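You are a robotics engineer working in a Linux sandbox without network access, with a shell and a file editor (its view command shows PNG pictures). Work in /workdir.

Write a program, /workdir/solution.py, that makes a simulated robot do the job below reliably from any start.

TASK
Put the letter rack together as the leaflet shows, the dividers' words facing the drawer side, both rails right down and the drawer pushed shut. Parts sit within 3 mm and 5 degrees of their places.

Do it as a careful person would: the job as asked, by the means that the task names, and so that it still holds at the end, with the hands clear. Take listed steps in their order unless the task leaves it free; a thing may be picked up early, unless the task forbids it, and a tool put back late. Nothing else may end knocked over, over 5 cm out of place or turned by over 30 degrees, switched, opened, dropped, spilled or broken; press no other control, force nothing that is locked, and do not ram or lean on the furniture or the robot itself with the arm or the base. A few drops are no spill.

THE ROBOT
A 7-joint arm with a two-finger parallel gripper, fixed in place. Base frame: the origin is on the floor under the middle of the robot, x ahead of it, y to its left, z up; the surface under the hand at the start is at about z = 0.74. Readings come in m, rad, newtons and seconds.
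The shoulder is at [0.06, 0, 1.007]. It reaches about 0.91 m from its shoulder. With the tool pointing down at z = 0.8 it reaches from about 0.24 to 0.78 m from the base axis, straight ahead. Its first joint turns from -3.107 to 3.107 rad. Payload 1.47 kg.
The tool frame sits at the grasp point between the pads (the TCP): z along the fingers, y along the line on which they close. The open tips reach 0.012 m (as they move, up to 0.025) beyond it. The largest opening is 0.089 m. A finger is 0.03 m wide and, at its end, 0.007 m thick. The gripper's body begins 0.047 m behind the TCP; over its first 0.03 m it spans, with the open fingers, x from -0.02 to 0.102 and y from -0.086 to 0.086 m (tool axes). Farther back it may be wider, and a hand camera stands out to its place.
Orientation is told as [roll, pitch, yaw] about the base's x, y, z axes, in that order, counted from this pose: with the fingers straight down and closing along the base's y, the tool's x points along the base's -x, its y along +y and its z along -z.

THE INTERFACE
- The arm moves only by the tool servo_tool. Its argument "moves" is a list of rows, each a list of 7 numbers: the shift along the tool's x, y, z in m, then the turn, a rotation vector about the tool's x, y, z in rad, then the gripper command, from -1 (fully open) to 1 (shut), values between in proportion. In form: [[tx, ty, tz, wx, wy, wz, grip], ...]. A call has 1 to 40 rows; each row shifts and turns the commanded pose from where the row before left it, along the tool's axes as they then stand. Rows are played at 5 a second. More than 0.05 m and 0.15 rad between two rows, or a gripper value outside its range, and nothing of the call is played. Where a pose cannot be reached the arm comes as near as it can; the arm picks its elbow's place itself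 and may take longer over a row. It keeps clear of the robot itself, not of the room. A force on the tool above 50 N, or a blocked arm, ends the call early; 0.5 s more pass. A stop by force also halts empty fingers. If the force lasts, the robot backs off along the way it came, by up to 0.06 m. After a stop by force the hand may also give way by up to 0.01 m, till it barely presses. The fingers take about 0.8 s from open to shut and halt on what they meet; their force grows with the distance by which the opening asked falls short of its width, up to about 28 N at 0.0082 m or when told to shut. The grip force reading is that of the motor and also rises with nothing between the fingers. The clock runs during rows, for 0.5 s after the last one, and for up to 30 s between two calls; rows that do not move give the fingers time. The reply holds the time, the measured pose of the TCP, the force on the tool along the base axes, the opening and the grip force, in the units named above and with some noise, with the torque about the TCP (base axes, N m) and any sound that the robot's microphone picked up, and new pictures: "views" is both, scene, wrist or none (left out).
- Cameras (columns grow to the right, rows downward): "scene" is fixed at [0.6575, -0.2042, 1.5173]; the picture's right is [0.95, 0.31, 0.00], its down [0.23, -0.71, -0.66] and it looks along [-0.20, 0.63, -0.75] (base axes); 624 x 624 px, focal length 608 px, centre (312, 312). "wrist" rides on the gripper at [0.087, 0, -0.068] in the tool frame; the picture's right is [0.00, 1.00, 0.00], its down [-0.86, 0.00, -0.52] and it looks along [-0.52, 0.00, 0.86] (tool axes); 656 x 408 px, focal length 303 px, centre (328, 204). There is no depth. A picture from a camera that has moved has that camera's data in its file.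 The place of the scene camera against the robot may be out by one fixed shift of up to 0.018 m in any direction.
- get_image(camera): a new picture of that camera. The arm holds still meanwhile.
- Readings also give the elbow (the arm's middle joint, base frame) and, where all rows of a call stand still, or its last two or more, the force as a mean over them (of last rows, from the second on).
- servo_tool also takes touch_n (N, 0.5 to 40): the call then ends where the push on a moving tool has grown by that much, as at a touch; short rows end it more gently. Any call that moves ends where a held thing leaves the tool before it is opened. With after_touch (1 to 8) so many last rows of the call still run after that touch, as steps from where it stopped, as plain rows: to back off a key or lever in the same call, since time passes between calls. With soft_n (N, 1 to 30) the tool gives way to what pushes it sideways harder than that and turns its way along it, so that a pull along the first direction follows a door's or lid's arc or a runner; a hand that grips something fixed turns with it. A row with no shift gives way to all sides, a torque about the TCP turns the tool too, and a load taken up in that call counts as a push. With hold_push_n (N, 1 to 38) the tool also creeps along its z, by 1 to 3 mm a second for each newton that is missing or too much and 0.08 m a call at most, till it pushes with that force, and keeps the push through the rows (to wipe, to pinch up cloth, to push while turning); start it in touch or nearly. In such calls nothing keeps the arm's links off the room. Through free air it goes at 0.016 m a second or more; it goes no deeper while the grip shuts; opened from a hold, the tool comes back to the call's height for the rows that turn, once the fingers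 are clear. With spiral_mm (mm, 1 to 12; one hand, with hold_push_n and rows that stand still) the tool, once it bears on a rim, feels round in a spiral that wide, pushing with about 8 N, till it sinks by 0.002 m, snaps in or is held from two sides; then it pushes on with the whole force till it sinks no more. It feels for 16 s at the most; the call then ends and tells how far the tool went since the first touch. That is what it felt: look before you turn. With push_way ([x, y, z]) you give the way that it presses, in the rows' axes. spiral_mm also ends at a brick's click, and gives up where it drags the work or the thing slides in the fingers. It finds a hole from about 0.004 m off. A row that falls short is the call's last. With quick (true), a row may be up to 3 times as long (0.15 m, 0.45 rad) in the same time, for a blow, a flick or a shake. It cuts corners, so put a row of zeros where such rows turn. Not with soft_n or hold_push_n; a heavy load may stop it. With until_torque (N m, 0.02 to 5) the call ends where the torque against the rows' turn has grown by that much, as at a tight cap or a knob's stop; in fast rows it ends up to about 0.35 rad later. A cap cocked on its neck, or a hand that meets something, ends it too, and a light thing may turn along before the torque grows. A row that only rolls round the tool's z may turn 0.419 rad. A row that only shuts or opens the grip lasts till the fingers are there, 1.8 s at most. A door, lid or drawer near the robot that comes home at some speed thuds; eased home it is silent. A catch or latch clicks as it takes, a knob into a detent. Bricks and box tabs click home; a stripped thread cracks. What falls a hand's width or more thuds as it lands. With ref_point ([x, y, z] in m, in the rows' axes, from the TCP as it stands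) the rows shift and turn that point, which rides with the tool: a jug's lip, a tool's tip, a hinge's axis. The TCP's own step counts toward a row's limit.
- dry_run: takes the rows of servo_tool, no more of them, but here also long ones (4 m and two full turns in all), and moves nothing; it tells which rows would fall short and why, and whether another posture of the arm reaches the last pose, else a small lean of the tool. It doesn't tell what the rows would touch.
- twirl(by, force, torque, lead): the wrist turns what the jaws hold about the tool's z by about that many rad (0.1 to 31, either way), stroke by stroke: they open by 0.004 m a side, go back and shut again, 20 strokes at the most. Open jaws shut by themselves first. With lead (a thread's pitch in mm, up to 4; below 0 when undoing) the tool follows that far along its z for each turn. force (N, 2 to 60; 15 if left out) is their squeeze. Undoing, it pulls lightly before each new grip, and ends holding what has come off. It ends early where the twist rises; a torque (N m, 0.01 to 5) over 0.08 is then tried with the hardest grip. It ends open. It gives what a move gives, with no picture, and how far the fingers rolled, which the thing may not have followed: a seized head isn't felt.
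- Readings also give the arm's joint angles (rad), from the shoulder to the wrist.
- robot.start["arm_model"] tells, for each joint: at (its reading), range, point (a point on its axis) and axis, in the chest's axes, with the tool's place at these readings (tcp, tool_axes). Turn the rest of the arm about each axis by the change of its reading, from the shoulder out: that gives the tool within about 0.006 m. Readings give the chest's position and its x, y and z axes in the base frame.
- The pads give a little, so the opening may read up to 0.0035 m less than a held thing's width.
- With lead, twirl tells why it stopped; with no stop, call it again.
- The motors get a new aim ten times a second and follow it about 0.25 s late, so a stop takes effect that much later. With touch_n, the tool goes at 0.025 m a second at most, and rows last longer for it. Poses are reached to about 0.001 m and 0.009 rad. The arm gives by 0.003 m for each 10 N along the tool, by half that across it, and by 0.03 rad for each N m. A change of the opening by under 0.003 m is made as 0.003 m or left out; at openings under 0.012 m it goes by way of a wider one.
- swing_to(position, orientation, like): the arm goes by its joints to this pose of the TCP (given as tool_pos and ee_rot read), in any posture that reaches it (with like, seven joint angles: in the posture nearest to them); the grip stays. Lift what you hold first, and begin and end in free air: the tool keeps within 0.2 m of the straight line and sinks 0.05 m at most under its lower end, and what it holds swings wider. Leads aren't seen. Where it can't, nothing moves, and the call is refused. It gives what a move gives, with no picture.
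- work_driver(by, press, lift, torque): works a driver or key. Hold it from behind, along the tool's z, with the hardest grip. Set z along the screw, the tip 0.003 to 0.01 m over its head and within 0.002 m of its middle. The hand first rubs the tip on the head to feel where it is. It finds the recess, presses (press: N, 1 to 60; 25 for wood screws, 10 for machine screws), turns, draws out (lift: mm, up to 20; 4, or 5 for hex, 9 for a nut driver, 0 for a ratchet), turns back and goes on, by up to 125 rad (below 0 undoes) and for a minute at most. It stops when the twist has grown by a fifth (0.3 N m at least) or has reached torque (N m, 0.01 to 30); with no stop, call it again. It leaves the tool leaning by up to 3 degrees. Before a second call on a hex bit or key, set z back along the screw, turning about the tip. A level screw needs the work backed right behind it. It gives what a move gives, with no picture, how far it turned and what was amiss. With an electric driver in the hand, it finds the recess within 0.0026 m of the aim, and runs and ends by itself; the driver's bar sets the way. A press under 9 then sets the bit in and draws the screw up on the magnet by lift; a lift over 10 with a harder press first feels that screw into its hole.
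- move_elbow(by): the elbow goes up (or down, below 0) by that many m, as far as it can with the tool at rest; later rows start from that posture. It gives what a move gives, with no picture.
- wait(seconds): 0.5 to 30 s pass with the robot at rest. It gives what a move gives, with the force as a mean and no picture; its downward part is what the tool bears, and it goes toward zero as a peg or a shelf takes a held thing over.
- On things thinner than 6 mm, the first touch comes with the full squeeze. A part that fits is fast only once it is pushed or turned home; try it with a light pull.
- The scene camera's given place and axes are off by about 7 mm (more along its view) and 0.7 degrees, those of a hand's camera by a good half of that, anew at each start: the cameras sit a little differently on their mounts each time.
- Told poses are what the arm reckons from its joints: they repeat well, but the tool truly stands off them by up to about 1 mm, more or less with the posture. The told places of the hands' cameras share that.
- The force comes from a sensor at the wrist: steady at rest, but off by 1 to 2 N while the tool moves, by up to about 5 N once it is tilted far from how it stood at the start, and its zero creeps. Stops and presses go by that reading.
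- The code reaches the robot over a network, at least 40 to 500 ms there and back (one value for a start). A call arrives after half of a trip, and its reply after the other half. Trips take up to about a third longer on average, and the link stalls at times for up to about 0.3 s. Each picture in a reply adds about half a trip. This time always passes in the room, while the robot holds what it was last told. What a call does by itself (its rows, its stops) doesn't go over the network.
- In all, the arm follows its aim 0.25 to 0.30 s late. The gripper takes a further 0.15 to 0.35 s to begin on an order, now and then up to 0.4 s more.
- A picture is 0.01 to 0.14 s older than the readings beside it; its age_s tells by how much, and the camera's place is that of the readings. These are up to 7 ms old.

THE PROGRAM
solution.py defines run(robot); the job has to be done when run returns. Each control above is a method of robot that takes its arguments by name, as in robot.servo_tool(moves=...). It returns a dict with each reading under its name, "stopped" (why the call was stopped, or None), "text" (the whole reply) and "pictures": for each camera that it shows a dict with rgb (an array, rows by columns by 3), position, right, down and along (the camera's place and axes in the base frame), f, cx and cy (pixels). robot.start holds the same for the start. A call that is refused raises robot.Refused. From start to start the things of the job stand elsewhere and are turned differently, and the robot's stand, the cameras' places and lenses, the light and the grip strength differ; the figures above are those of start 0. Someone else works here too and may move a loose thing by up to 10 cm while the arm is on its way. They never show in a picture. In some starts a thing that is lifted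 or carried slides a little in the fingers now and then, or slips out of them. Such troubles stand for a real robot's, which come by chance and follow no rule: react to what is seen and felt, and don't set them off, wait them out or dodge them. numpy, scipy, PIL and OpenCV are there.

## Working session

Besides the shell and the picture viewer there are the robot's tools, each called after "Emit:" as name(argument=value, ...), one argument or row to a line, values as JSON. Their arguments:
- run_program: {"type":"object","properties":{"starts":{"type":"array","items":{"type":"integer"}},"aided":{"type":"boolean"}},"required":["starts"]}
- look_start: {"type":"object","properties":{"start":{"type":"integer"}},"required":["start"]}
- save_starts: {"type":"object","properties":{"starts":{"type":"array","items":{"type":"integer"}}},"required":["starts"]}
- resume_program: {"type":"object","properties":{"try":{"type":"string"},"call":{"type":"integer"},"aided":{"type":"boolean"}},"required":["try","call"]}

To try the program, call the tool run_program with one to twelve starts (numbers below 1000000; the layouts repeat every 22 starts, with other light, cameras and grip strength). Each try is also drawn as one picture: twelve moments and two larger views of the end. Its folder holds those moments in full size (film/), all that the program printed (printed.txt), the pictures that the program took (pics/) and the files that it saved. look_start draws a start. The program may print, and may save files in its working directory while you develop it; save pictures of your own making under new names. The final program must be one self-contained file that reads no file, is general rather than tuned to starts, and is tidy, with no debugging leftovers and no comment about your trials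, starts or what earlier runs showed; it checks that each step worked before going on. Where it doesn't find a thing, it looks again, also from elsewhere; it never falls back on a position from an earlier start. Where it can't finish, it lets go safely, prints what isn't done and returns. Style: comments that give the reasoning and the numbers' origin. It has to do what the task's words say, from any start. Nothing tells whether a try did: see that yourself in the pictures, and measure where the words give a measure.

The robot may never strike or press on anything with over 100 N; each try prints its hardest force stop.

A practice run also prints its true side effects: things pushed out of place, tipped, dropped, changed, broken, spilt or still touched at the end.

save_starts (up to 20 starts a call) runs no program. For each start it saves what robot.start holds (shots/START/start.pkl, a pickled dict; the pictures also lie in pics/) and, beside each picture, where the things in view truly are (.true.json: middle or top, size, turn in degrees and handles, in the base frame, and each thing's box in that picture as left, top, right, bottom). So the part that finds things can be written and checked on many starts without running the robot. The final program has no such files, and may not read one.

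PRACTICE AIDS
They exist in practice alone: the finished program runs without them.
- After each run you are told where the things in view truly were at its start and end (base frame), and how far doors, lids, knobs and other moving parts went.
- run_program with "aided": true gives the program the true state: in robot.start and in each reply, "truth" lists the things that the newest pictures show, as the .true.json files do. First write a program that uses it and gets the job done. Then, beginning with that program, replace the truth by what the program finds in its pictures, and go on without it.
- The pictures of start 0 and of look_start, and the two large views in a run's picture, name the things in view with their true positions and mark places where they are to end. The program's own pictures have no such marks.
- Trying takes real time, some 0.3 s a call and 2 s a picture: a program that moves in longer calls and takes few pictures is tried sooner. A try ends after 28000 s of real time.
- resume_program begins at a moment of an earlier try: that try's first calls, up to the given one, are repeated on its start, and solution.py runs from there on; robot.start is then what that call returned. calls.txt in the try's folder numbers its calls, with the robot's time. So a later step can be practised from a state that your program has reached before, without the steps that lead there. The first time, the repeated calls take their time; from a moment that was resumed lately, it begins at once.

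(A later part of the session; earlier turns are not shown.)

```bash
cd /workdir && cat src/d_arm.py src/e_kit.py
```

```text
# ----------------------------------------------------------------------------
# Moving: straight lines for short moves, arcs round the shoulder for long ones.
# ----------------------------------------------------------------------------

DOWN = pose(np.diag([-1.0, 1, -1]))           # the tool's axes where ee_rot reads zero
OUTWARD = pose(np.diag([1.0, -1, -1]))        # fingers down, the camera on the +x side
FULL_OPENING = 0.089
SPIN_LIMIT = 2.6                              # joint 7 ends at 3.05 rad; the elbow's sway takes the rest


class Trouble(Exception):
    """A step did not work out; the text says how."""


class Arm:
    def __init__(self, robot):
        self.robot = robot
        start = robot.start
        self.shoulder = np.array(start["chest position"]) + start["arm_model"]["point"][1]
        self.read(start)
        self.aim = self.tool                  # the commanded pose, from which rows count
        self.grip = -1.0
        self.free_force = self.force

    def read(self, reply):
        self.reply = reply
        self.tool = pose(Rotation.from_euler("xyz", reply["ee_rot"]).as_matrix(), reply["tool_pos"]) @ DOWN
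        self.opening = reply["opening"]
        self.force = np.array(reply.get("mean force", reply["wrist_force"]))
        self.stopped = reply.get("stopped") or ("out of reach" if "out of reach" in reply.get("text", "") else None)

    def slack(self, T):
        """How much farther the arm could stretch at this pose. From the arm's model: the
        wrist lies 0.247 m behind the TCP and 0.076 m off its axis, 0.649 m out at most."""
        wrist = T[:3, 3] - 0.247 * T[:3, 2] - self.shoulder
        lengthwise = wrist @ T[:3, 2]
        return 0.649 - np.hypot(lengthwise, size(wrist - lengthwise * T[:3, 2]) - 0.076)

    def bearing(self, point):
        """The direction and the level distance of a point from the shoulder."""
        x, y = (point - self.shoulder)[:2]
        return np.arctan2(y, x), np.hypot(x, y)

    def radial(self, direction, distance, z):
        """An upright frame at that place, its x pointing away from the shoulder."""
        return shift(*self.shoulder[:2]) @ turn(z=direction) @ shift(distance, 0, z)

    def to_polar(self, T):
        """Direction, distance, height, two angles of lean, and the spin about the fingers.
        The spin is 0 with the camera outward, which is the middle of joint 7's range."""
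        direction, distance = self.bearing(T[:3, 3])
        local = turn(z=-direction) @ T @ OUTWARD
        axis = np.cross([0, 0, 1], local[:3, 2])
        lean = axis / (size(axis) + 1e-12) * np.arctan2(size(axis), local[2, 2])
        return np.array([direction, distance, T[2, 3], *lean[:2], heading(turn(*-lean) @ local)])

    def from_polar(self, polar):
        return self.radial(*polar[:3]) @ turn(*polar[3:5]) @ turn(z=polar[5]) @ OUTWARD

    def reaches(self, T):
        """Whether the arm is neither stretched out, nor folded up, nor wound up at a pose.
        The more the hand leans, the sooner its camera meets the forearm."""
        return (self.slack(T) > 6 * MM and not self.folded(T)
                and abs(self.to_polar(T)[5]) < SPIN_LIMIT - min(tilt(T @ OUTWARD) ** 2, 0.95))

    def folded(self, T):
        """With the wrist nearer to the shoulder than 0.21 m, the elbow is at its end."""
        return size(carry(T, [0, 0, -0.247]) - self.shoulder) < 0.21

    def unwind(self, z):
        """Swing to the posture that all moves here count on: elbow up, joint 7 in mid-range."""
        direction = self.bearing(self.tool[:3, 3])[0]
        goal = self.from_polar([direction, 0.45, z, 0, 0, 0])
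        angles = Rotation.from_matrix((goal @ DOWN)[:3, :3]).as_euler("xyz")
        self.read(self.robot.swing_to(position=goal[:3, 3].tolist(), orientation=angles.tolist(),
                                      like=[float(direction), 0, 0, 1.6, 0, 1.5, 0]))
        self.aim = self.tool

    def move(self, *goals, pace=25 * MM, rest=0, **options):
        """Go straight through the goals, by pace in each row. Tells whether it got there."""
        path = [self.aim]
        for goal in goals:
            here = path[-1]
            change = between(here, goal)
            # A turn counts as the way of a point 0.2 m off.
            count = int(np.ceil(max(size(change[:3]), 0.2 * size(change[3:]), 1e-9) / pace))
            path += [blend(here, goal, (k + 1) / count) for k in range(count)]
        path += [path[-1]] * rest
        for first in range(0, len(path) - 1, 40):
            piece = path[first:first + 41]
            rows = [[*between(a, b).tolist(), self.grip] for a, b in zip(piece, piece[1:])]
            self.read(self.robot.servo_tool(moves=rows, **options))
            self.aim = piece[-1]
            if self.stopped:
                self.aim = self.where_stopped(piece)
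                return False
        return True

    def where_stopped(self, path):
        """The commanded pose after a stop: on the path after a touch, else as measured."""
        if "row's line" not in self.stopped:
            return self.tool
        fine = [blend(a, b, share) for a, b in zip(path, path[1:]) for share in np.linspace(0, 1, 21)]
        return min(fine, key=lambda T: size(T[:3, 3] - self.tool[:3, 3]))

    def rest(self, **options):
        """Stand still in free air, for a steady force reading or a picture. The count of
        the commanded pose drifts by a millimetre or two, so it is drawn to the measured one."""
        self.move(rest=2, **options)
        self.aim = blend(self.aim, self.tool, 0.5)
        self.free_force = self.force

    def push(self, way):
        """The force (N) with which the tool bears along a direction."""
        return (self.free_force - self.force) @ way

    def nudge(self, way, **options):
        return self.move(shift(*way) @ self.aim, **options)

    def feel(self, *goals, force=6.0, pace=5 * MM):
        """Go through the goals, but stop at a touch. Tells whether the way was free."""
        return self.move(*goals, pace=pace, touch_n=force)

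    def trim(self, goal, point, ways):
        """Go to a pose so that a point of the load is true along the given ways. The motors'
        aims come in steps of 1 mm and half a degree, so it may take a few small tries."""
        in_hand = carry(inverse(goal), point)
        if not self.feel(goal):
            return False
        for _ in range(4):
            miss = (point - carry(self.tool, in_hand)) @ ways.T
            if np.abs(miss).max() < 0.3 * MM:
                break
            if not self.nudge(0.8 * miss @ ways):
                return False
        return True

    def open_to(self, opening):
        self.grip = float(1 - 2 * min(opening / FULL_OPENING, 1))
        self.move(rest=1)


# ----------------------------------------------------------------------------
# The kit: where each part goes, how it can be held, and how it can rest.
# ----------------------------------------------------------------------------

Hold = namedtuple("Hold", "pose width")       # the tool in a part's frame; the part's width there
APPROACH, RELEASE = 16 * MM, 8 * MM           # by how much more than that the fingers open
LEANS = range(-136, 137, 8)

RECESS = np.array([RECESS_X, RECESS_Y, 0]) * MM
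MOUTH_X = sum(MOUTH_XS) / 2
DRAWER_SEAT = shift(MOUTH_X * MM, (-BASE_Y - DRAWER_FACE) * MM, MOUTH_ZS[0] * MM)


def grasp(x, y, z, width, spin, lean=0, beyond=0, frame=np.eye(4)):
    """The fingertips round a point, or so far beyond it (mm). spin turns the camera from +x;
    lean tilts the wrist away from the camera's side (degrees)."""
    tips = frame @ shift(x * MM, y * MM, z * MM) @ turn(z=spin * DEG) @ turn(y=-lean * DEG) @ OUTWARD
    return Hold(tips @ shift(z=beyond * MM - tip_length(width * MM)), width * MM)


def pinches(points, width, spins=(0, 180), beyond=0):
    return [grasp(*point, width, spin, lean, beyond) for point in points for lean in LEANS for spin in spins]


def edge_holds(frames, width, corners):
    """Holds for a board that lies flat: the pads take two edges that run along a frame's x.
    Their low corners, at the x given for each lean, stay 0.5 mm above what it lies on."""
    return [grasp(x - 15 * np.cos(lean * DEG), 0, 15 * np.sin(lean * DEG) - 2.5, width, spin, sign * lean,
                  frame=frame @ turn(x=face * np.pi / 2))
            for lean, x in corners for frame in frames for face in (1, -1) for spin, sign in ((180, 1), (0, -1))]


def both_ends(z):
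    return [shift(z=z * MM) @ turn(z=end) for end in (0, np.pi)]


def board_rests(on_end):
    """A flat board is set up in two stages: by its edges onto one end, then by its faces."""
    return [[turn(y=on_end), turn(y=-on_end)], [turn(x=np.pi / 2), turn(x=-np.pi / 2)]]


class Part(Thing):
    def __init__(self, name, shape, seats, grasps, holds, rests, short=np.eye(4)):
        super().__init__(name, shape)
        self.seats = seats                    # the like poses that it may have on the base
        self.short = short                    # the shift from those to where it is let go
        self.grasps = grasps                  # the holds by which it is put in, the best first
        self.holds = grasps + holds           # all holds
        # Its attitudes on the table, each with the number of stages to standing upright.
        self.rests = []
        for stage, attitudes in enumerate([[np.eye(4)], *rests]):
            for attitude in attitudes:
                points = carry(attitude, shape.skin)
                low, high = points.min(0), points.max(0)
                self.rests.append((stage, shift(*-(low + high)[:2] / 2, -low[2]) @ attitude))


def make_divider(colour, slot_y):
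    top = DIVIDER_TOPS[colour]
    # More than 24 mm down, the flare of the fingers would meet the taller neighbour.
    grasps = [grasp(0, 0, top - 24, 6, spin) for spin in (180, 0)]
    holds = pinches([(x, 0, top - 22) for x in (0, -28, 28)] + [(x, 0, 24) for x in (-66, 66)], 6)
    holds += edge_holds(both_ends(26), 28, [(45, 59), (35, 60), (0, 79)])
    # Where no ear can be reached, it is first moved by its tab.
    holds += edge_holds([turn(y=-np.pi / 2)], 80, [(0, 8), (40, 3)]) + edge_holds([turn(y=np.pi / 2)], 80, [(40, -3)])
    # Only the lowest one balances on the end of an ear; the others rest on ear and crown.
    on_end = np.pi / 2 + np.arctan2(82 - 42.5, top - 3.5 - 40) * (top > 80)
    return Part(f"{colour} divider", divider_shape(colour, top),
                [shift(SLOT_X * MM, slot_y * MM, (BASE_TOP - TAB) * MM)], grasps, holds, board_rests(on_end))


def make_rail(name, shape, x):
    # Beside the tall dividers the hand may have to keep to the rail's front end, or lean.
    grasps = [grasp(along, 0, RAIL_TOP - 15, 6, spin, lean)
              for lean in (0, 10, 20, 30) for along in (0, -12, 12, -24, 24, -36, 36) for spin in (0, 180)]
    holds = pinches([(0, 0, 22)] + [(sign * x, 0, z) for x, z in ((40, 22), (36, 33), (57, 24)) for sign in (1, -1)], 6)
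    holds += edge_holds(both_ends(RAIL_TOP / 2), RAIL_TOP, [(45, 0), (35, 0), (0, 15), (45, 54), (0, 80)])
    seats = [shift(x * MM, 0, BASE_TOP * MM) @ turn(z=yaw) for yaw in (np.pi / 2, -np.pi / 2)]
    # The fingers would meet the dividers' ears, so a rail is let go 9 mm high.
    return Part(name, shape, seats, grasps, holds, board_rests(np.pi / 2), shift(z=9 * MM))


def make_drawer():
    # It is held by its sides near the front, and so can be slid in till 44 mm are left.
    grasps = [grasp(0, -13 + 0.4 * lean, 9 + 0.26 * lean, 50, spin, lean)
              for lean in (0, 10, 20) for spin in (90, -90)]
    holds = pinches([(0, y, z) for y in (-10, 25) for z in (6, 16)], 50, (90, -90))
    # Hemmed in, it can still be taken by a wall.
    holds += pinches([(x, 12, 12) for x in (-23.5, 23.5)], 3, (90, -90)) + pinches([(0, DRAWER_BACK - 2.4, 12)], 4.7)
    return Part("drawer", drawer_shape(), [DRAWER_SEAT], grasps, holds, [[turn(x=-np.pi / 2)]], shift(y=-44 * MM))


def make_cup():
    # It often stands beyond the reach of the upright hand.
    grasps = [grasp(0, 0, CUP_TOP - 20, 2 * CUP_R, 0, lean, 10) for lean in range(0, 51, 5)]
    holds = pinches([(0, 0, CUP_TOP - 25), (0, 0, 25)], 2 * CUP_R, beyond=8)
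    floor = shift(*RECESS + (BASE_TOP - RECESS_DEPTH) * MM * UP)
    return Part("pen cup", cup_shape(), [floor @ turn(z=yaw * DEG) for yaw in range(0, 360, 20)],
                grasps, holds, [[turn(y=-np.pi / 2), turn(y=np.pi / 2)]])
```

```bash
cd /workdir && cat src/f_bench.py
```

```text
# ----------------------------------------------------------------------------
# The bench: what stands where, how to find it, and how to get round it.
# ----------------------------------------------------------------------------

TABLE = 0.74                                  # the table's height, as the task gives it
RACK_TOP = 0.175                              # the tallest divider ends 164 mm above it
HIGH = TABLE + 0.35                           # where the hand may swing freely
TOPPLED = 6 * DEG                             # a standing divider has up to 3 degrees of play

# An edge fit finds a thing from 2 or 3 mm off; these starts widen that to 10 mm or 4 degrees.
ROUND_ABOUT = [shift(radius * MM * np.cos(angle), radius * MM * np.sin(angle)) @ turn(z=yaw * DEG)
               for radius, count, yaws in ((0, 1, [0]), (4, 6, [0, 3, -3]), (8, 12, [0]))
               for yaw in yaws for angle in np.arange(count) * 2 * np.pi / count]
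# A board's long edges fit wherever it is along its length, so there it may be farther off.
ROUND_ABOUT += [shift(sign * x * MM) for x in (12, 16, 20, 24) for sign in (1, -1)]


class Bench:
    def __init__(self, robot):
        self.arm = Arm(robot)
        self.eyes = Eyes(robot.start["pictures"]["wrist"], self.arm.tool)
        self.wood = self.floor = None
        self.table = TABLE
        # The scene camera is aimed at the work, which tells where to look first.
        scene = robot.start["pictures"]["scene"]
        way = np.array(scene["along"])
        self.ahead = self.arm.bearing(scene["position"] + way * (TABLE - scene["position"][2]) / way[2])[0]
        self.middle = self.arm.radial(self.ahead, 0.55, TABLE)[:3, 3]

        rail, tray = rail_shape(), tray_shape()
        self.base = Thing("base", base_shape())
        self.dividers = [make_divider(colour, y) for colour, y in zip(DIVIDER_TOPS, SLOT_YS)]
        self.rails = [make_rail(name, rail, x) for name, x in zip(("first rail", "second rail"), RAIL_XS)]
        self.drawer, self.cup = make_drawer(), make_cup()
        self.trays = [Thing("divider tray", tray), Thing("fittings tray", tray)]
        self.parts = [*self.dividers, *self.rails, self.drawer, self.cup]         # in the leaflet's order
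        self.things = self.eyes.things = [self.base, *self.parts, *self.trays]
        self.seats = self.base.riders         # the parts that are in their places
        self.waiting = {}                     # the dividers that are in their tray, with their poses on it
        self.read = set()                     # the dividers whose words are known to be on the -y face
        self.unsure = False                   # whether things may have moved unseen
        self.askew = False                    # whether the load may have moved in the fingers

    @property
    def load(self):
        return next((part for part in self.parts if part.held), None)

    @property
    def next_part(self):
        return self.load or next((part for part in self.parts if part not in self.seats), None)

    def lose(self, thing):
        """Note that a thing has to be looked for, round the place where it was."""
        if thing.at is not None:
            thing.last = thing.place(self.arm.tool)[:3, 3]
        thing.at, thing.held = None, False
        self.read.discard(thing)

    def standing(self, spare=()):
        """The things that are known to be on the table, but for the spared ones."""
        return [t for t in self.things if t.at is not None and not t.held and t not in spare]

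    # -- getting about --------------------------------------------------------

    def room(self, tool, opening, spare=(), limit=20 * MM):
        """The least gap between the hand with its load and all else but the spared things."""
        moving = [(tool, hand_shape(round(opening / MM)))]
        moving += [(tool @ t.at, t.shape) for t in self.things if t.held and t not in spare]
        for place, shape in moving:
            limit = min(limit, carry(place, shape.skin)[:, 2].min() - self.table)
            for thing in self.standing(spare):
                limit = thing.shape.apart(shape, inverse(thing.at) @ place, limit)
        return limit

    def lowest(self, tool):
        """The height over the table of the lowest point of the hand and its load."""
        shapes = [(tool, hand_shape(0))] + [(tool @ t.at, t.shape) for t in self.things if t.held]
        return min(carry(place, shape.skin)[:, 2].min() for place, shape in shapes) - self.table

    def raised(self, polar, z):
        """The same polar pose at another height, moved in or out until it is within reach."""
        polar = np.r_[polar[:2], z, polar[3:]]
        while self.arm.folded(self.arm.from_polar(polar)):
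            polar[1] += 5 * MM
        while self.arm.slack(self.arm.from_polar(polar)) < 6 * MM and polar[1] > 0.3:
            polar[1] -= 5 * MM
        return polar

    def within_reach(self, T):
        polar = self.arm.to_polar(T)
        return self.arm.from_polar(self.raised(polar, polar[2]))

    def routes(self, start, end, levels):
        """Ways between two polar poses: at each level direct, or round a corner."""
        for level in levels:
            up, down = self.raised(start, max(level, start[2])), self.raised(end, max(level, end[2]))
            for turning, drawing in ((0.5, 0.5), (0.7, 0), (1, 0), (0.3, 1), (0, 1)):
                corner = up + (down - up) * [turning, drawing, 1, 0.5, 0.5, drawing]
                stops = [start, up, self.raised(corner, max(up[2], down[2])), down, end]
                path = []
                for a, b in zip(stops, stops[1:]):
                    # Rows of 25 mm or 0.12 rad at most, the arc round the shoulder included.
                    count = int(np.ceil(size((b - a) * [0.7, 1, 1, 0.25, 0.25, 0.22]) / 0.025))
                    path += [self.arm.from_polar(a + (b - a) * (k + 1) / count) for k in range(count)]
                yield path

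    def route(self, goal):
        """A free way to a pose. Things may have been moved unseen, so the empty hand goes
        far only above everything. A load is carried no higher than it has to be."""
        arm = self.arm
        change = between(arm.aim, goal)
        level = min(arm.aim[2, 3], goal[2, 3])
        far = size(change[:3]) > 0.13 or size(change[3:]) > 0.5
        if far and not self.load or self.unsure or any(thing.at is None for thing in self.things):
            level = max(T[2, 3] + RACK_TOP + 5 * MM - self.lowest(T) for T in (arm.aim, goal))
        # A load that has slid may hang 25 mm lower than is known.
        margin = (45 if self.load and self.askew else 20) * MM
        ends = [(T, self.room(T, arm.opening, limit=margin) - 1.5 * MM) for T in (arm.aim, goal)]

        def free(T):
            """The ends may be tight; from there on the gap has to grow."""
            needed = min(margin, *(room + 0.3 * size((T - end)[:2, 3]) for end, room in ends))
            return arm.slack(T) > 2 * MM and self.room(T, arm.opening, limit=margin) >= needed

        for path in self.routes(arm.to_polar(arm.aim), arm.to_polar(goal), level + 0.003 * np.arange(10) ** 2):
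            if all(map(free, path)):
                return path
        raise Trouble("there is no free way for the hand")

    def travel(self, goal):
        """Go to a pose. Down among the things, or with a load, the hand feels its way."""
        arm = self.arm
        for wary, stretch in groupby(self.route(goal), lambda T: bool(self.load) or self.lowest(T) < RACK_TOP):
            if not (arm.feel(*stretch, force=8, pace=35 * MM) if wary else arm.move(*stretch, pace=35 * MM)):
                self.unsure = "left the tool" not in arm.stopped
                raise Trouble(f"the hand was stopped on its way ({arm.stopped})")

    def rise(self):
        """Go straight up, out of everything's way."""
        self.arm.move(self.within_reach(shift(z=max(0, HIGH - self.arm.aim[2, 3])) @ self.arm.aim))

    # -- looking --------------------------------------------------------------

    def look(self):
        self.arm.rest(views="wrist")
        view = View(self.arm.reply["pictures"]["wrist"], self.arm.tool, self.arm.opening)
        return view if self.wood is None else view.balance(self.wood)

    def viewpoint(self, point, distance, spin, lean):
        """The tool's pose that has the point in the picture, clear of the fingers and their
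        load. They lean outward by lean, or by as much more as the reach demands."""
        direction, out = self.arm.bearing(point)
        in_hand = carry(self.eyes.lens, distance * np.array([0.45 * bool(self.load), -0.1, 1]))
        for extra in np.arange(0, 0.9, 0.05):
            goal = self.arm.from_polar([direction, out, point[2], 0, -lean - extra, spin]) @ shift(*-in_hand)
            if self.arm.slack(goal) > 20 * MM:
                break
        return self.within_reach(shift(z=max(0, RACK_TOP + 5 * MM - self.lowest(goal))) @ goal)

    def look_at(self, point, distance, spin=0.0, lean=0.0):
        self.travel(self.viewpoint(point, distance, spin, lean))
        return self.look()

    def look_from(self, point, distance, side):
        """A picture of a point, with the camera as far to one side of it as it can get."""
        goals = [self.viewpoint(point, distance, spin, lean)
                 for spin in np.arange(-2.4, 2.5, 0.3) for lean in (0, 0.2)]
        goals = [T for T in goals if self.arm.bearing(T[:3, 3])[1] > 0.27]
        self.travel(max(goals, key=lambda T: (T @ self.eyes.lens)[:3, 3] @ side))
        return self.look()

    def look_round(self, point, distance, spins):
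        """Pictures of a point from several sides, beginning with the nearest."""
        spin = self.arm.to_polar(self.arm.aim)[5]
        return [self.look_at(point, distance, each) for each in sorted(spins, reverse=bool(spin > 0))]

    def survey(self, distance=0.68):
        """Three pictures of the table, side by side, from high enough to clear all on it."""
        start = self.arm.bearing(self.arm.tool[:3, 3])[0]
        views = []
        for offset in sorted((-0.5, 0.0, 0.5), reverse=bool(start > self.ahead)):
            point = self.arm.radial(self.ahead + offset, distance, self.table)[:3, 3]
            views.append(self.look_at(point, 0.44, lean=0.6))
        if self.wood is None:
            # The middle rows of these pictures show mostly bare table.
            self.wood = np.median(np.concatenate([v.raw[200:300, 220:440].reshape(-1, 3) for v in views]), 0)
        return [view.balance(self.wood) for view in views]

    # -- finding --------------------------------------------------------------

    def footings(self, thing):
        """The heights (mm) at which a thing may stand, its usual one first."""
        if thing not in self.parts:
            return [0]
        return [TRAY_FLOOR + (thing in self.dividers), 0, BASE_TOP - RECESS_DEPTH]

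    def leeway(self, thing):
        if tilt(thing.at) > TOPPLED:
            return ANYHOW / 3
        return UPRIGHT if thing in self.dividers + self.rails else STANDING

    def upright_guesses(self, thing, views, middle, reach, footings, tries=3):
        """Poses, with their scores, in which a thing may stand round middle."""
        twins = [t for t in self.standing([thing]) if t.shape is thing.shape]
        guesses = []
        for footing in footings:
            level = np.r_[middle[:2], self.table + footing * MM]
            for place, score in self.eyes.search(thing.shape, views, level, reach, tries + len(twins)):
                if score > 0.2 and all(size(place[:2, 3] - twin.at[:2, 3]) > 15 * MM for twin in twins):
                    guesses.append((place, score))
        # Dividers hide much of the base, but the first of them tells where it is.
        for rider, seat in list(thing.riders.items())[:1]:
            for place, score in self.upright_guesses(rider, views, middle, reach + 0.06, [seat[2, 3] / MM], 1):
                guesses += [(place @ turn(z=flip) @ inverse(seat), score) for flip in (0, np.pi)]
        return guesses

    def all_guesses(self, thing, views, middle, reach):
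        """The same for a thing that may also have fallen, the likeliest first."""
        guesses = self.upright_guesses(thing, views, middle, reach, self.footings(thing))
        if thing in self.parts:
            masks = [self.floor.mask(view) for view in views]
            guesses += self.eyes.hunt(thing.shape, views, masks, self.floor.space(middle, reach), 12)
        return sorted(guesses, key=lambda guess: -guess[1])

    def confirm(self, thing, views, guesses, leeway=None):
        """Fit each guess to the edges and keep the best, if it is good. True finds have
        shares of 0.7 and more and scores from 0.4; false ones stay under half of that."""
        before, found = thing.at, []
        for thing.at, score in guesses:
            loose = {thing: self.leeway(thing) if leeway is None else leeway}
            share = self.eyes.fit(loose, views, (6, 4, 3, 2, 1.5))[0]
            # A plain underside fits about as well as the top, but things seldom land upside down.
            found.append((score * (0.7 if tilt(thing.at) > 135 * DEG else 1), share, thing.at))
        # A fit that is half good may have caught on the neighbours of the right edges.
        for score, share, thing.at in sorted(found, key=lambda entry: -entry[1])[:1]:
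            if 0.25 < share < 0.65 and leeway is not ROUGH:
                found.append((score, self.measure(thing, views, self.leeway(thing), 0.65), thing.at))
        score, share, thing.at = max(found, key=lambda entry: entry[0] * entry[1], default=(0, 0, None))
        print(f"  confirm {thing.name}: {np.round(sorted(m * q for m, q, _ in found)[:-5:-1], 2)} {score:.2f} {share:.2f}") #D
        if score * share < (0.3 if thing is self.base and not self.seats else 0.22) or share < 0.5:
            thing.at = before
            return False
        return True

    def spot(self, thing, views, middle, reach, tries=3, leeway=None):
        """Search the views for a thing that stands as usual round middle."""
        guesses = self.upright_guesses(thing, views, middle, reach, self.footings(thing)[:1], tries)
        return self.confirm(thing, views, guesses, leeway)

    def measure(self, thing, views, leeway, enough, starts=ROUND_ABOUT):
        """Fit a thing from its known pose and, while too few edges agree, from poses round
        about it. Gives the share of those that agree."""
        known, found = thing.at, []
        for start in starts:
            thing.at = known @ start
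            share = self.eyes.fit({thing: leeway}, views)[0]
            # Each doubt of the known pose has to be earned.
            found.append((share - 0.1 * bool(found), share, thing.at))
            if share > enough:
                break
        _, share, thing.at = max(found, key=lambda entry: entry[0])
        print(f"    measure {thing.name} {share:.2f} ({len(found)}: {found[0][1]:.2f})", between(known, thing.at) / UNITS) #D
        return share

    def calibrate(self, views):
        """Find how the camera sits on the hand from views of the base from all round."""
        leeway = STANDING + [0, 0, 2 * MM, 0, 0, 0]
        self.base.at = levelled(self.base.at, TABLE)
        share = self.eyes.fit({self.base: leeway}, views, (10, 8, 6, 4, 3, 2, 1.5, 1.5), calibrate=True)[0]
        print(f"  calibrate {share:.2f} {np.round(self.eyes.mount / MM, 1)} table {self.base.at[2, 3]:.4f}") #D
        if share < 0.7:
            self.eyes.mount = np.zeros(7)
            self.lose(self.base)
            raise Trouble("the pictures of the base do not agree")
        self.table = self.middle[2] = self.base.at[2, 3]

    def find_all(self):
        """Find the base, calibrate the camera on it, then find the trays and what they hold."""
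        self.arm.unwind(HIGH)
        views = self.survey()
        if not any(self.spot(self.base, [view], self.middle, 0.35, 2, ROUGH)
                   for view in (views[1], views[0], views[2])):
            views = self.survey(0.55)
            if not any(self.spot(self.base, [view], self.middle, 0.45, 3, ROUGH) for view in views):
                raise Trouble("the base is not to be seen")
        rounds = self.look_round(carry(self.base.at, [0, 0, BASE_TOP * MM]), 0.34, (-1.9, 0, 1.9))
        self.calibrate(views + rounds)
        # Seen from the robot, the dividers are left of the base, the other parts right.
        direction = self.arm.bearing(self.base.at[:3, 3])[0]
        left, right = (self.arm.radial(direction + side, 0.66, self.table)[:3, 3] for side in (0.5, -0.5))
        tray = self.trays[1]
        # In the second round it is known what hides what.
        for thing in [tray, *self.parts] * 2:
            if thing.at is None:
                inside = thing not in self.dividers and tray.at is not None
                thing.last = left if thing in self.dividers else tray.at[:3, 3] if inside else right
                self.spot(thing, views, thing.last, 0.16 if inside else 0.25)
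        self.floor = Floor(self.eyes, views + rounds, self.middle)

    def hints(self, thing):
        """Where to look for a lost thing: where it was, then where a survey suggests."""
        points = [thing.last]
        yield thing.last
        for place, _ in self.all_guesses(thing, self.survey(0.6), self.middle, 0.5):
            if len(points) < 3 and all(size((place[:3, 3] - point)[:2]) > 0.08 for point in points):
                points.append(place[:3, 3])
                yield points[-1]

    def find(self, thing):
        if not self.load:
            self.arm.open_to(FULL_OPENING)
        for point in self.hints(thing):
            views = self.look_round(np.r_[point[:2], self.table + 30 * MM], 0.36, (-1.8, 0, 1.8))
            guesses = self.all_guesses(thing, views, point, 0.2)
            if self.confirm(thing, views, guesses, ANYHOW if thing in self.parts else STANDING):
                break
        else:
            raise Trouble(f"the {thing.name} is not to be seen")
        print(f"  found {thing.name}", (thing.at[:3, 3] - thing.last) / MM, (thing.at[2, 3] - self.table) / MM, tilt(thing.at) / DEG) #D
        if tilt(thing.at) < TOPPLED / 2:
            thing.at = levelled(thing.at, thing.at[2, 3])
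        if thing in self.waiting:
            self.follow(thing)
        if thing is self.cup:
            self.tell_ends(views)

    def tell_ends(self, views):
        """The cup's outline is the same both ways up, but only its closed end is plain.
        If that is the top, turn the cup's pose over and tell that it was wrong."""
        cup, vote = self.cup, 0
        disc = np.array([point for radius in (7, 14, 21.5) for point, _ in ring(0, 0, 0, radius)]) * MM
        for view in views:
            for sign, end in ((1, cup.at @ shift(z=CUP_TOP * MM)), (-1, cup.at)):
                eye = carry(inverse(end), self.eyes.camera(view)[:3, 3])
                points = carry(end, disc)
                seen = self.eyes.in_sight(view, points, self.things)
                if sign * eye[2] > 0.25 * size(eye) and seen.mean() > 0.5:
                    grey = np.log(sample(view.rgb, self.eyes.project(view, points[seen])[0])[:, 1])
                    print(f"    cup end {sign} facing {abs(eye[2]) / size(eye):.2f} spread {np.ptp(np.percentile(grey, [15, 85])):.3f}") #D
                    vote += sign * min(np.ptp(np.percentile(grey, [15, 85])) - 0.2, 0.2)
        if vote < 0:
            cup.at = cup.at @ shift(z=CUP_TOP * MM) @ turn(y=np.pi)
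        return vote >= 0

    def face_robot(self, part):
        """Of a flat part's two like poses, take the one whose -y side is toward the robot."""
        if part.at[:2, 1] @ (part.at[:2, 3] - self.arm.shoulder[:2]) < 0:
            part.at = part.at @ turn(z=np.pi)

    def in_tray(self, divider):
        """Whether a divider stands at the height of its tray's grooves."""
        return tilt(divider.at) < TOPPLED and abs((divider.at[2, 3] - self.table) / MM - TRAY_FLOOR - 1) < 3.5

    def place_tray(self):
        """The dividers' tray hardly shows against the table, but it lies under their row,
        with its middle 12 mm behind theirs."""
        row = [divider for divider in self.dividers if self.in_tray(divider)] or self.dividers
        self.face_robot(row[0])
        middle = np.mean([divider.at[:2, 3] for divider in row], 0)
        tray = self.trays[0]
        tray.at = shift(*middle, self.table) @ turn(z=heading(row[0].at)) @ shift(y=12 * MM)
        self.waiting = {divider: inverse(tray.at) @ divider.at for divider in row}

    def follow(self, divider):
        """A divider that has moved but still stands in its groove has taken the tray along."""
        tray = self.trays[0]
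        expected = tray.at @ self.waiting[divider]
        if not self.in_tray(divider):
            del self.waiting[divider]
        elif size((divider.at - expected)[:2, 3]) > 10 * MM:
            tray.at = levelled(divider.like(expected) @ inverse(self.waiting[divider]), self.table)
            self.unsure = True

    def review(self):
        """Look whether all things still are where they were."""
        if not self.load:
            self.rise()
            self.arm.unwind(HIGH)
        views = self.survey(0.62)
        self.unsure = False
        for thing in self.standing([*self.seats, self.trays[0]]):
            if self.measure(thing, views, self.leeway(thing), 0.6) < 0.55:
                self.lose(thing)
```

```bash
cd /workdir && cat src/g_setup.py src/h_handling.py
```

```text
# ----------------------------------------------------------------------------
# Step 1: the base must stand within easy reach, with room for the drawer.
# ----------------------------------------------------------------------------

UPRIGHT_REACH = 0.695                         # how far out a divider can be lifted upright
MOST_PULLS = 8                                # one or two do as a rule


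def floor_plan(xs, ys):
    """An oblong's corners and points along its sides, as places counted from the recess."""
    sides = oblong(xs, ys, 0)
    return flat(np.vstack([along(sides, 30)[0], np.array(sides)[:, 0] * MM]) - RECESS)


BASE_PLAN = floor_plan((-BASE_X, BASE_X), (-BASE_Y, BASE_Y))
# The floor space of the whole drawer in front of its opening, with a finger on each side.
DRAWER_PLAN = floor_plan((MOUTH_X - 48, MOUTH_X + 48), (-BASE_Y - 108, -BASE_Y))


def trail(facing, way):
    """Where the base's x points after its recess was drawn along a short way. It swings
    like a trailer; 0.1 m is the mean arm of the friction under it."""
    lever = facing * flat(RECESS)
    return facing * np.exp(1j * (lever.conj() * way).imag / (0.1 ** 2 + abs(lever) ** 2))


class Setup(Bench):
    def __init__(self, robot):
        super().__init__(robot)
        self.pulls = 0

    def tray_pull(self):
        """The shift of the dividers' tray that brings all of them within upright reach."""
        bearings = [self.arm.bearing(divider.at[:3, 3]) for divider in self.waiting]
        direction, distance = max(bearings, key=lambda bearing: bearing[1], default=(0, 0))
        return carry(turn(z=direction), [min(0, UPRIGHT_REACH - distance), 0, 0])

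    def room_for_base(self, later):
        """The free floor: now, or later, with the next part taken and the dividers' tray drawn in."""
        bodies = [(t.at, t.shape) for t in self.standing([self.base, *self.seats, later and self.next_part])]
        return self.floor.room(bodies + [(shift(*later * self.tray_pull()) @ self.trays[0].at, self.trays[0].shape)])

    def base_place(self):
        """The recess's place and the base's direction, as arrays of one."""
        return flat(carry(self.base.at, [RECESS])), np.exp([1j * heading(self.base.at)])

    def want_of_room(self, recess, facing, room, margin):
        """By how much (m) places for the base fall short of what the other steps need."""
        body, way = (recess[:, None] + facing[:, None] * plan for plan in (BASE_PLAN, DRAWER_PLAN))
        shoulder = flat(self.arm.shoulder)
        out = abs(way - shoulder)
        # Beyond 0.58 m the leaning hand is near the end of its reach, and the upright one
        # beyond 0.72 m; inside 0.22 m the arm is folded too tightly.
        wants = [abs(body.mean(1) - shoulder) - 0.58, out.max(1) - 0.72, 0.22 - out.min(1),
                 10 * MM - room(body).min(1), 10 * MM - room(way).min(1)]
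        # The wrist cannot turn far enough to put the drawer in from the far side.
        away = np.angle(1j * facing / (way.mean(1) - shoulder))
        wants.append(0.1 * (abs(away) - SPIN_LIMIT + 0.2))
        return sum((want + margin).clip(0) for want in wants)

    def cramped(self):
        # A place that was good enough to begin with is not given up for a small want.
        margin = -8 * MM * bool(self.seats)
        return self.want_of_room(*self.base_place(), self.room_for_base(later=True), margin)[0] > 0

    def plan_pull(self):
        """The first of the fewest straight pulls that bring the base to a roomy place;
        none at all if it cannot be placed better."""
        now, then = self.room_for_base(later=False), self.room_for_base(later=True)
        recess, facing = self.base_place()
        tight = min(now(recess + facing * BASE_PLAN).min(), 12 * MM) - 3 * MM
        first, gone = np.zeros(1, complex), np.zeros(1)
        best = self.want_of_room(recess, facing, then, 20 * MM)[0] - 5 * MM, 0
        ways = 10 * MM * np.exp(1j * np.arange(24) * 15 * DEG)
        for number in range(4):
            way = np.tile(ways, len(recess))
            recess, facing, first, gone = (each.repeat(len(ways)) for each in (recess, facing, first, gone))
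            # Pushed backward, a trailer swings out to either side.
            clear, ends = abs(np.angle(way / facing / flat(RECESS))) < 125 * DEG, []
            for count in range(1, 17):
                recess, facing, gone = recess + way, trail(facing, way), gone + abs(way)
                # The swing is known to about 3 degrees, so the gap has to grow on the way.
                gap = now(recess[:, None] + facing[:, None] * BASE_PLAN).min(1)
                clear &= gap > (tight + 0.08 * gone).clip(max=15 * MM)
                if count % 2 == 0:
                    ends.append([each[clear] for each in (recess, facing, first if number else count * way, gone)])
            recess, facing, first, gone = map(np.concatenate, zip(*ends))
            cost = self.want_of_room(recess, facing, then, 20 * MM) + 0.02 * gone + 5 * MM * number
            # Of ends that are much alike only the best goes on to a further pull.
            order = np.argsort(cost)
            kinds = np.round(recess[order] / 0.02) + 1000 * np.round(np.angle(facing[order]) / 0.15)
            order = order[np.sort(np.unique(kinds, return_index=True)[1])[:400]]
            recess, facing, first, gone = (each[order] for each in (recess, facing, first, gone))
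            if len(order) and cost[order[0]] < best[0]:
                best = cost[order[0]], first[0]
                print(f"  pull {number + 1}: {np.round(first[0] / MM)} cost {best[0] / MM:.0f} gone {gone[0] / MM:.0f}") #D
            if best[0] < 5 * MM * (number + 2):
                break
        return np.array([best[1].real, best[1].imag, 0])

    def bring_base(self):
        """Draw the base along by its recess, with the shut fingers as a pin in it."""
        arm, base = self.arm, self.base
        self.pulls += 1
        way = self.plan_pull()
        if not way.any():
            return
        # The tips, 30 by 13 mm, have 14 mm of play across and 8 mm along their width.
        play = 12 * MM * way / size(way)
        pin = self.pin_for(way + play)
        arm.open_to(0)
        self.travel(shift(z=25 * MM) @ pin)
        arm.rest()
        touched = not arm.feel(shift(z=-5 * MM) @ pin, force=4, pace=2 * MM)
        print("  pin", touched, (arm.tool[2, 3] - pin[2, 3]) / MM) #D
        if not touched or abs(arm.tool[2, 3] - pin[2, 3]) > RECESS_DEPTH / 2 * MM:
            self.lose(base)
            raise Trouble("the fingers did not find the base's recess")
        self.drag(shift(*way + play) @ pin)
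        gone = ((arm.tool - pin)[:3, 3] - play) * [1, 1, 0]
        for _ in range(10):
            facing = np.exp(1j * heading(base.at))
            swing = turn(z=np.angle(trail(facing, flat(gone) / 10) / facing))
            base.at = shift(*gone / 10) @ base.at @ shift(*RECESS) @ swing @ shift(*-RECESS)
        arm.move(shift(*-play / 3 + 5 * MM * UP) @ arm.aim, shift(z=35 * MM) @ arm.aim)
        guess = base.at #D
        view = self.look_at(carry(base.at, [0, 0, BASE_TOP * MM]), 0.3, arm.to_polar(arm.aim)[5])
        if not self.spot(base, [view], base.at[:3, 3], 0.15, 2):
            self.lose(base)
            raise Trouble("the base did not come along")
        print("  against the guess", between(guess, base.at) / UNITS) #D

    def pin_for(self, way):
        """The most upright pose with the shut tips on the recess's floor that can go that way."""
        arm = self.arm
        floor = carry(self.base.at, RECESS + (BASE_TOP - RECESS_DEPTH) * MM * UP)
        for lean in np.arange(0, 0.7, 0.05):
            for spin in sorted((np.pi / 2, -np.pi / 2), key=lambda a: abs(a - arm.to_polar(arm.aim)[5])):
                pin = arm.from_polar([*arm.bearing(floor), floor[2], 0, -lean, spin])
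                # Of leaning tips, the edge of one finger comes down first.
                pin = shift(z=6.5 * MM * np.sin(lean)) @ pin @ shift(z=-tip_length(0))
                starts = [shift(z=25 * MM) @ pin, pin]
                path = [shift(*share * way) @ pin for share in np.linspace(0, 1, 8)]
                if (all(arm.reaches(T) for T in starts + path)
                        and all(self.room(T, 0, [self.base]) > 5 * MM for T in starts)
                        and all(self.room(T, 0, [self.base, *self.seats]) > 8 * MM for T in path)):
                    return pin
        raise Trouble("the base is out of reach")

    def drag(self, goal):
        """Pull on to the goal. The recess is shallow, so the tips are kept on its floor, but
        lightly: the harder they press, the more the base judders. It slides at about 10 N;
        a brief jolt is no reason to end, a standstill is."""
        arm = self.arm
        while True:
            start = arm.tool
            there = arm.move(shift(*(goal - arm.aim)[:2, 3]) @ arm.aim, pace=2.5 * MM, hold_push_n=3, touch_n=25)
            print("    pulled", arm.stopped and arm.stopped[:20], arm.force, (arm.tool - start)[:3, 3] / MM) #D
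            arm.aim = arm.tool
            if there or size((arm.tool - start)[:2, 3]) < 2 * MM or abs((arm.tool - goal)[2, 3]) > 5 * MM:
                return


# ----------------------------------------------------------------------------
# What all parts have in common: taking one, setting it up, and easing it in.
# ----------------------------------------------------------------------------

ENOUGH_ROOM = 5 * MM                          # poses are known to about 1 mm
STEEPEST = 68 * DEG                           # leaning farther, the wrist comes down among the things
BY_EDGES = np.array([2 * MM, 2 * MM, 0.5 * MM, 1 * DEG, 0.5 * DEG, 5 * DEG])


class Handling(Setup):
    def __init__(self, robot):
        super().__init__(robot)
        self.width = 0.0                      # of the load, between the pads
        self.failed = []                      # the hand's poses where setting up or down went wrong

    # -- choosing a hold ------------------------------------------------------

    def clearance(self, tools, opening, part):
        """The room that the bare hand has at some poses, or -1 if it cannot get there."""
        if not all(self.arm.reaches(T) for T in tools):
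            return -1.0
        return min(self.room(T, opening, [part], ENOUGH_ROOM) for T in tools)

    def room_to_take(self, part, at, hold):
        # The last 3 mm down are felt for, so the fingers may come that near to a floor.
        pick, opening = shift(z=3 * MM) @ at @ hold.pose, min(hold.width + APPROACH, FULL_OPENING)
        tried = any(abs((pick - T) * [0.1, 0.1, 0.1, 1]).max() < 25 * MM for T in self.failed)
        if tried or self.arm.folded(pick @ shift(z=-60 * MM)):
            return -1.0
        room = self.clearance([pick, pick @ shift(z=-32 * MM), shift(z=17 * MM) @ pick], opening, part)
        return part.shape.apart(hand_shape(round(opening / MM)), hold.pose, room)

    def room_to_leave(self, part, seat, hold):
        tool = self.base.at @ part.short @ seat @ hold.pose
        return self.clearance([tool, shift(z=50 * MM) @ tool], hold.width + RELEASE, part)

    def choose(self, part, at):
        """A grasp that suits both the part at a pose and one of its seats: the first with
        enough room, else the roomiest, else None."""
        best, most = None, 0.0
        for hold in part.grasps:
            room = self.room_to_take(part, at, hold)
            if room > most:
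                room = min(room, max(self.room_to_leave(part, seat, hold) for seat in part.seats))
            if room > most:
                best, most = hold, room
            if most == ENOUGH_ROOM:
                break
        self.most = most #D
        return best

    def holds_toward(self, part, at, rest):
        """The holds that can turn a part from a pose to an attitude, the most upright first."""
        def lean(hold):
            return max(tilt(T @ hold.pose @ OUTWARD) for T in (at, rest))
        return (hold for hold in sorted(part.holds, key=lean)
                if lean(hold) < STEEPEST and self.room_to_take(part, at, hold) > 3 * MM)

    def resting_place(self, part, hold, stage, rest):
        """A pose on the free table to which a part can be brought by a hold, and from
        which it can be taken on to the next stage; else None."""
        arm = self.arm
        if tilt(rest @ hold.pose @ OUTWARD) > STEEPEST:
            return None
        here = part.place(arm.tool)
        room = self.floor.room([(t.at, t.shape) for t in self.standing([part])])
        spots = self.floor.points[::5, ::5].reshape(-1, 3)
        # Best are 0.11 m of room all round, and 0.4 to 0.55 m from the shoulder, where
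        # the hand can lean to any side.
        cost = (0.1 * size(spots - here[:3, 3]) - room(flat(spots)).clip(max=0.11)
                + 0.5 * (abs(abs(flat(spots - arm.shoulder)) - 0.475) - 0.075).clip(0))
        attitude = arm.to_polar(here @ hold.pose)[3:]
        for spot in spots[np.argsort(cost)[:10]]:
            places = [shift(*spot) @ turn(z=yaw * DEG) @ rest for yaw in range(0, 360, 20)]
            for at in sorted(places, key=lambda T: size(arm.to_polar(T @ hold.pose)[3:] - attitude / 2)):
                if (room(flat(carry(at, part.shape.bounds.corners))).min() > 25 * MM
                        and self.room_to_take(part, at, hold) > 3 * MM
                        and self.goes_on(part, at, stage)):
                    return at
        return None

    def goes_on(self, part, at, stage):
        if stage == 0:
            return self.choose(part, at) is not None
        return any(any(self.holds_toward(part, at, rest)) for nearer, rest in part.rests if nearer < stage)

    # -- taking and leaving ---------------------------------------------------

    def inspect(self, part, hold):
        """Measure a part from two sides just before it is taken. Gives the first view."""
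        arm, views = self.arm, []
        arm.open_to(hold.width + APPROACH)
        aside = min((shift(y=y, z=-0.11) for y in (-0.09, 0.09)),
                    key=lambda T: abs(arm.slack(part.at @ hold.pose @ T) - 0.25))
        for offset in (aside, shift(z=-0.07)):
            goal = self.within_reach(part.at @ hold.pose @ offset)
            while self.room(goal, arm.opening) < 12 * MM:
                goal = self.within_reach(shift(z=10 * MM) @ goal)
            self.travel(goal)
            views.append(self.look())
            if self.measure(part, views, self.leeway(part), 0.72) < 0.58:
                self.lose(part)
                raise Trouble(f"the {part.name} is not where it was")
        return views[0]

    def take(self, part, hold):
        arm = self.arm
        goal = part.at @ hold.pose
        if not arm.feel(goal @ shift(z=-35 * MM), goal) and size((arm.tool - goal)[:3, 3]) > 3 * MM:
            self.lose(part)
            raise Trouble(f"the fingers met something at the {part.name}")
        arm.open_to(0)
        self.width, self.askew = hold.width, False
        print(f"  took {part.name}: opening {arm.opening / MM:.1f}", arm.force, between(goal, arm.tool) / UNITS) #D
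        if not self.grips():
            self.lose(part)
            raise Trouble(f"the fingers missed the {part.name}")
        # The pads centre and square the part; the other ways it stays as it stood.
        astray = between(goal, arm.tool) * [1, 0, 1, 0, 1, 0]
        part.at, part.held = inverse(hold.pose @ step(astray)), True

    def grips(self):
        """Whether the opening suits the load; the pads give by up to 3.5 mm."""
        return max(self.width - 4 * MM, 1 * MM) < self.arm.opening < self.width + 2 * MM

    def lift(self, part):
        self.waiting.pop(part, None)
        if not self.arm.nudge(18 * MM * UP, pace=4 * MM):
            raise Trouble(f"the {part.name} did not come up ({self.arm.stopped})")

    def let_go(self, part):
        self.arm.open_to(self.width + RELEASE)
        part.at, part.held = part.place(self.arm.tool), False

    def withdraw(self, distance=60 * MM):
        self.arm.move(self.within_reach(self.arm.aim @ shift(z=-distance)), pace=10 * MM)

    def set_up(self, part):
        """Take a part that has fallen, or stands where no grasp suits, by the hold that
        brings it nearest to standing upright on the free table."""
        for stage, rest in part.rests:
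            for hold in islice(self.holds_toward(part, part.at, rest), 3):
                if self.resting_place(part, hold, stage, rest) is not None:
                    print(f"  set up: stage {stage} width {hold.width / MM:.0f}", hold.pose[:3, 3] / MM, self.arm.to_polar(part.at @ hold.pose)) #D
                    self.failed.append(part.at @ hold.pose)
                    self.inspect(part, hold)
                    self.take(part, hold)
                    self.askew = True
                    self.lift(part)
                    self.failed.pop()
                    return
        self.failed.clear()
        self.lose(part)
        raise Trouble(f"the hand cannot get at the {part.name}")

    def set_down(self, part):
        """Stand the load on the table, where it comes level and can be measured afresh."""
        arm, hold = self.arm, Hold(inverse(part.at), self.width)
        places = (self.resting_place(part, hold, stage, rest) for stage, rest in part.rests)
        at = next((place for place in places if place is not None), None)
        if at is None:
            self.failed.clear()
            raise Trouble(f"there is no room to set the {part.name} down")
        self.failed.append(at @ hold.pose)
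        print("  set down at", at[:3, 3], tilt(at) / DEG, arm.to_polar(at @ hold.pose)) #D
        self.travel(shift(z=45 * MM) @ at @ hold.pose)
        by_edges = abs(hold.pose[2, 1]) > 0.9
        if by_edges:
            # Held by its edges, a board may sag, and on its end it falls at 2.5 degrees.
            grip = shift(*carry(hold.pose, [0, 0, 20 * MM]))
            sags = [grip @ turn(z=angle * DEG) @ inverse(grip) for angle in sorted(range(-15, 16, 3), key=abs)]
            self.measure(part, [self.look()], BY_EDGES, 0.8, sags)
        goal = at @ inverse(part.at)
        arm.feel(shift(z=35 * MM) @ goal)
        arm.rest()
        # Held otherwise, a part that has sagged turns in the pads till it stands square.
        touched = not arm.feel(shift(z=-25 * MM) @ goal, force=3 if by_edges else 7, pace=2 * MM)
        print("  set down", between(at, part.place(arm.tool)) / UNITS, arm.force - arm.free_force) #D
        if not (touched and self.grips()):
            raise Trouble(f"the {part.name} did not meet the table")
        self.failed.pop()
        self.let_go(part)
        part.at = shift(z=(at - part.at)[2, 3]) @ part.at
        self.unsure = True
        self.withdraw()

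    # -- putting in -----------------------------------------------------------

    def seat_for(self, part):
        """Of the held part's like seats, the roomiest, and of those the least turn away."""
        hold, spin = Hold(inverse(part.at), self.width), self.arm.to_polar(self.arm.aim)[5]
        return max(part.seats, key=lambda seat: (self.room_to_leave(part, seat, hold),
                                                 -abs(self.arm.to_polar(self.hand_for(part, seat))[5] - spin)))

    def hand_for(self, part, place):
        """The tool's pose that puts the held part at a pose in the base's frame."""
        return self.base.at @ place @ inverse(part.at)

    def off(self, part, place):
        """How far (mm, degrees) a part is from a pose in the base's frame."""
        target = self.base.at @ place
        return between(target, part.place(self.arm.tool) if part.held else part.like(target)) / UNITS

    def measure_base(self, views):
        self.base.at = levelled(self.base.at, self.table)
        if self.measure(self.base, views, AGAIN, 0.72) < 0.45:
            self.lose(self.base)
            raise Trouble("the base is not where it was")

    def sight(self, part):
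        """Measure the held part and the base in one picture, so that the errors of the
        camera and of the arm cancel between them."""
        views, taken = [self.look()], part.at
        order = [1, 0, 2, 4, 3, 5] if part is self.drawer else slice(None)
        share, sag = self.eyes.fit({part: HELD[order]}, views)[0], 0
        # A board is seen edge on, which hardly shows whether it has sagged; that is felt later.
        if part in (self.drawer, self.cup):
            firm, part.at = part.at, taken
            slid = self.measure(part, views, SLID[order], 1, [shift(z=-mm * MM) for mm in range(0, 25, 4)])
            if slid > share + 0.08 and between(taken, part.at)[2] < -1 * MM:
                share, sag = slid, -between(taken, part.at)[2]
            else:
                part.at = firm
        print(f"    sight {share:.2f} sag {sag / MM:.1f}") #D
        if not self.grips() or share < 0.35 or sag > 10 * MM:
            raise Trouble(f"the {part.name} has slid in the fingers")
        self.measure_base(views)

    def line_up(self, part, place, point, axes):
        """Bring the held part to a pose on the base, with a point of it (mm) exactly
        right along the base's axes that are named."""
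        arm = self.arm
        self.travel(shift(z=35 * MM) @ self.hand_for(part, place))
        self.sight(part)
        if not arm.feel(shift(z=30 * MM) @ self.hand_for(part, place),
                        shift(z=4 * MM) @ self.hand_for(part, place), force=4):
            raise Trouble(f"the {part.name} was stopped on its way down")
        self.sight(part)
        if not arm.trim(self.hand_for(part, place), carry(self.base.at @ place, np.array(point) * MM),
                        self.base.at[:3, axes].T):
            raise Trouble(f"the {part.name} was stopped near its place")

    def ease_in(self, part, way, distance, slides, force=3):
        """Advance the held part along way. Where it bears on a rim with that force, keep
        a light push and slide it aside (mm, in the base's axes) until the push goes."""
        arm = self.arm
        goal = shift(*distance * way) @ arm.aim
        if arm.feel(goal, force=force, pace=1 * MM) and arm.push(way) < force - 1.5:
            return
        left = max(0.0, (goal[:3, 3] - arm.aim[:3, 3]) @ way)
        slides, slide, push = iter(slides), np.zeros(3), 0
        # From about 9 N on the base would be dragged along.
        while self.grips() and size(arm.force - arm.free_force) < 9:
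            if push < 2:
                left = max(0.0, left - 1 * MM)
            else:
                slide = next(slides, None)
                if slide is None:
                    break
            aside = self.base.at[:3, :3] @ slide * MM
            if not arm.move(shift(*aside - left * way) @ goal, pace=0.5 * MM, rest=2):
                break
            push = arm.push(way)
            print(f"    left {left / MM:.1f} push {push:.1f} slide {slide}", arm.force - arm.free_force) #D
            if left == 0 and push < 1.5:
                return
        raise Trouble(f"the {part.name} does not find its way in")

    def in_place(self, part):
        """Within the task's 3 mm and 5 degrees, with some kept back for the error of looking."""
        miss = self.off(part, part.seats[0])
        return size(miss[:3]) < 2.5 and size(miss[3:]) < 3.5

    def check(self, part, views):
        """Look whether a part that was let go is in its place."""
        self.seats.pop(part, None)
        part.at = self.base.at @ part.seats[0]
        self.measure_base(views)
        part.at = self.base.at @ part.seats[0]
        share = self.eyes.fit({part: SEATED / 4}, views)[0]
        print(f"  CHECK {part.name} {share:.2f}", self.off(part, part.seats[0])) #D
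        if share < 0.4 or not self.in_place(part):
            self.lose(part)
            raise Trouble(f"the {part.name} is not in its place")
        self.seats[part] = part.seats[0]
```

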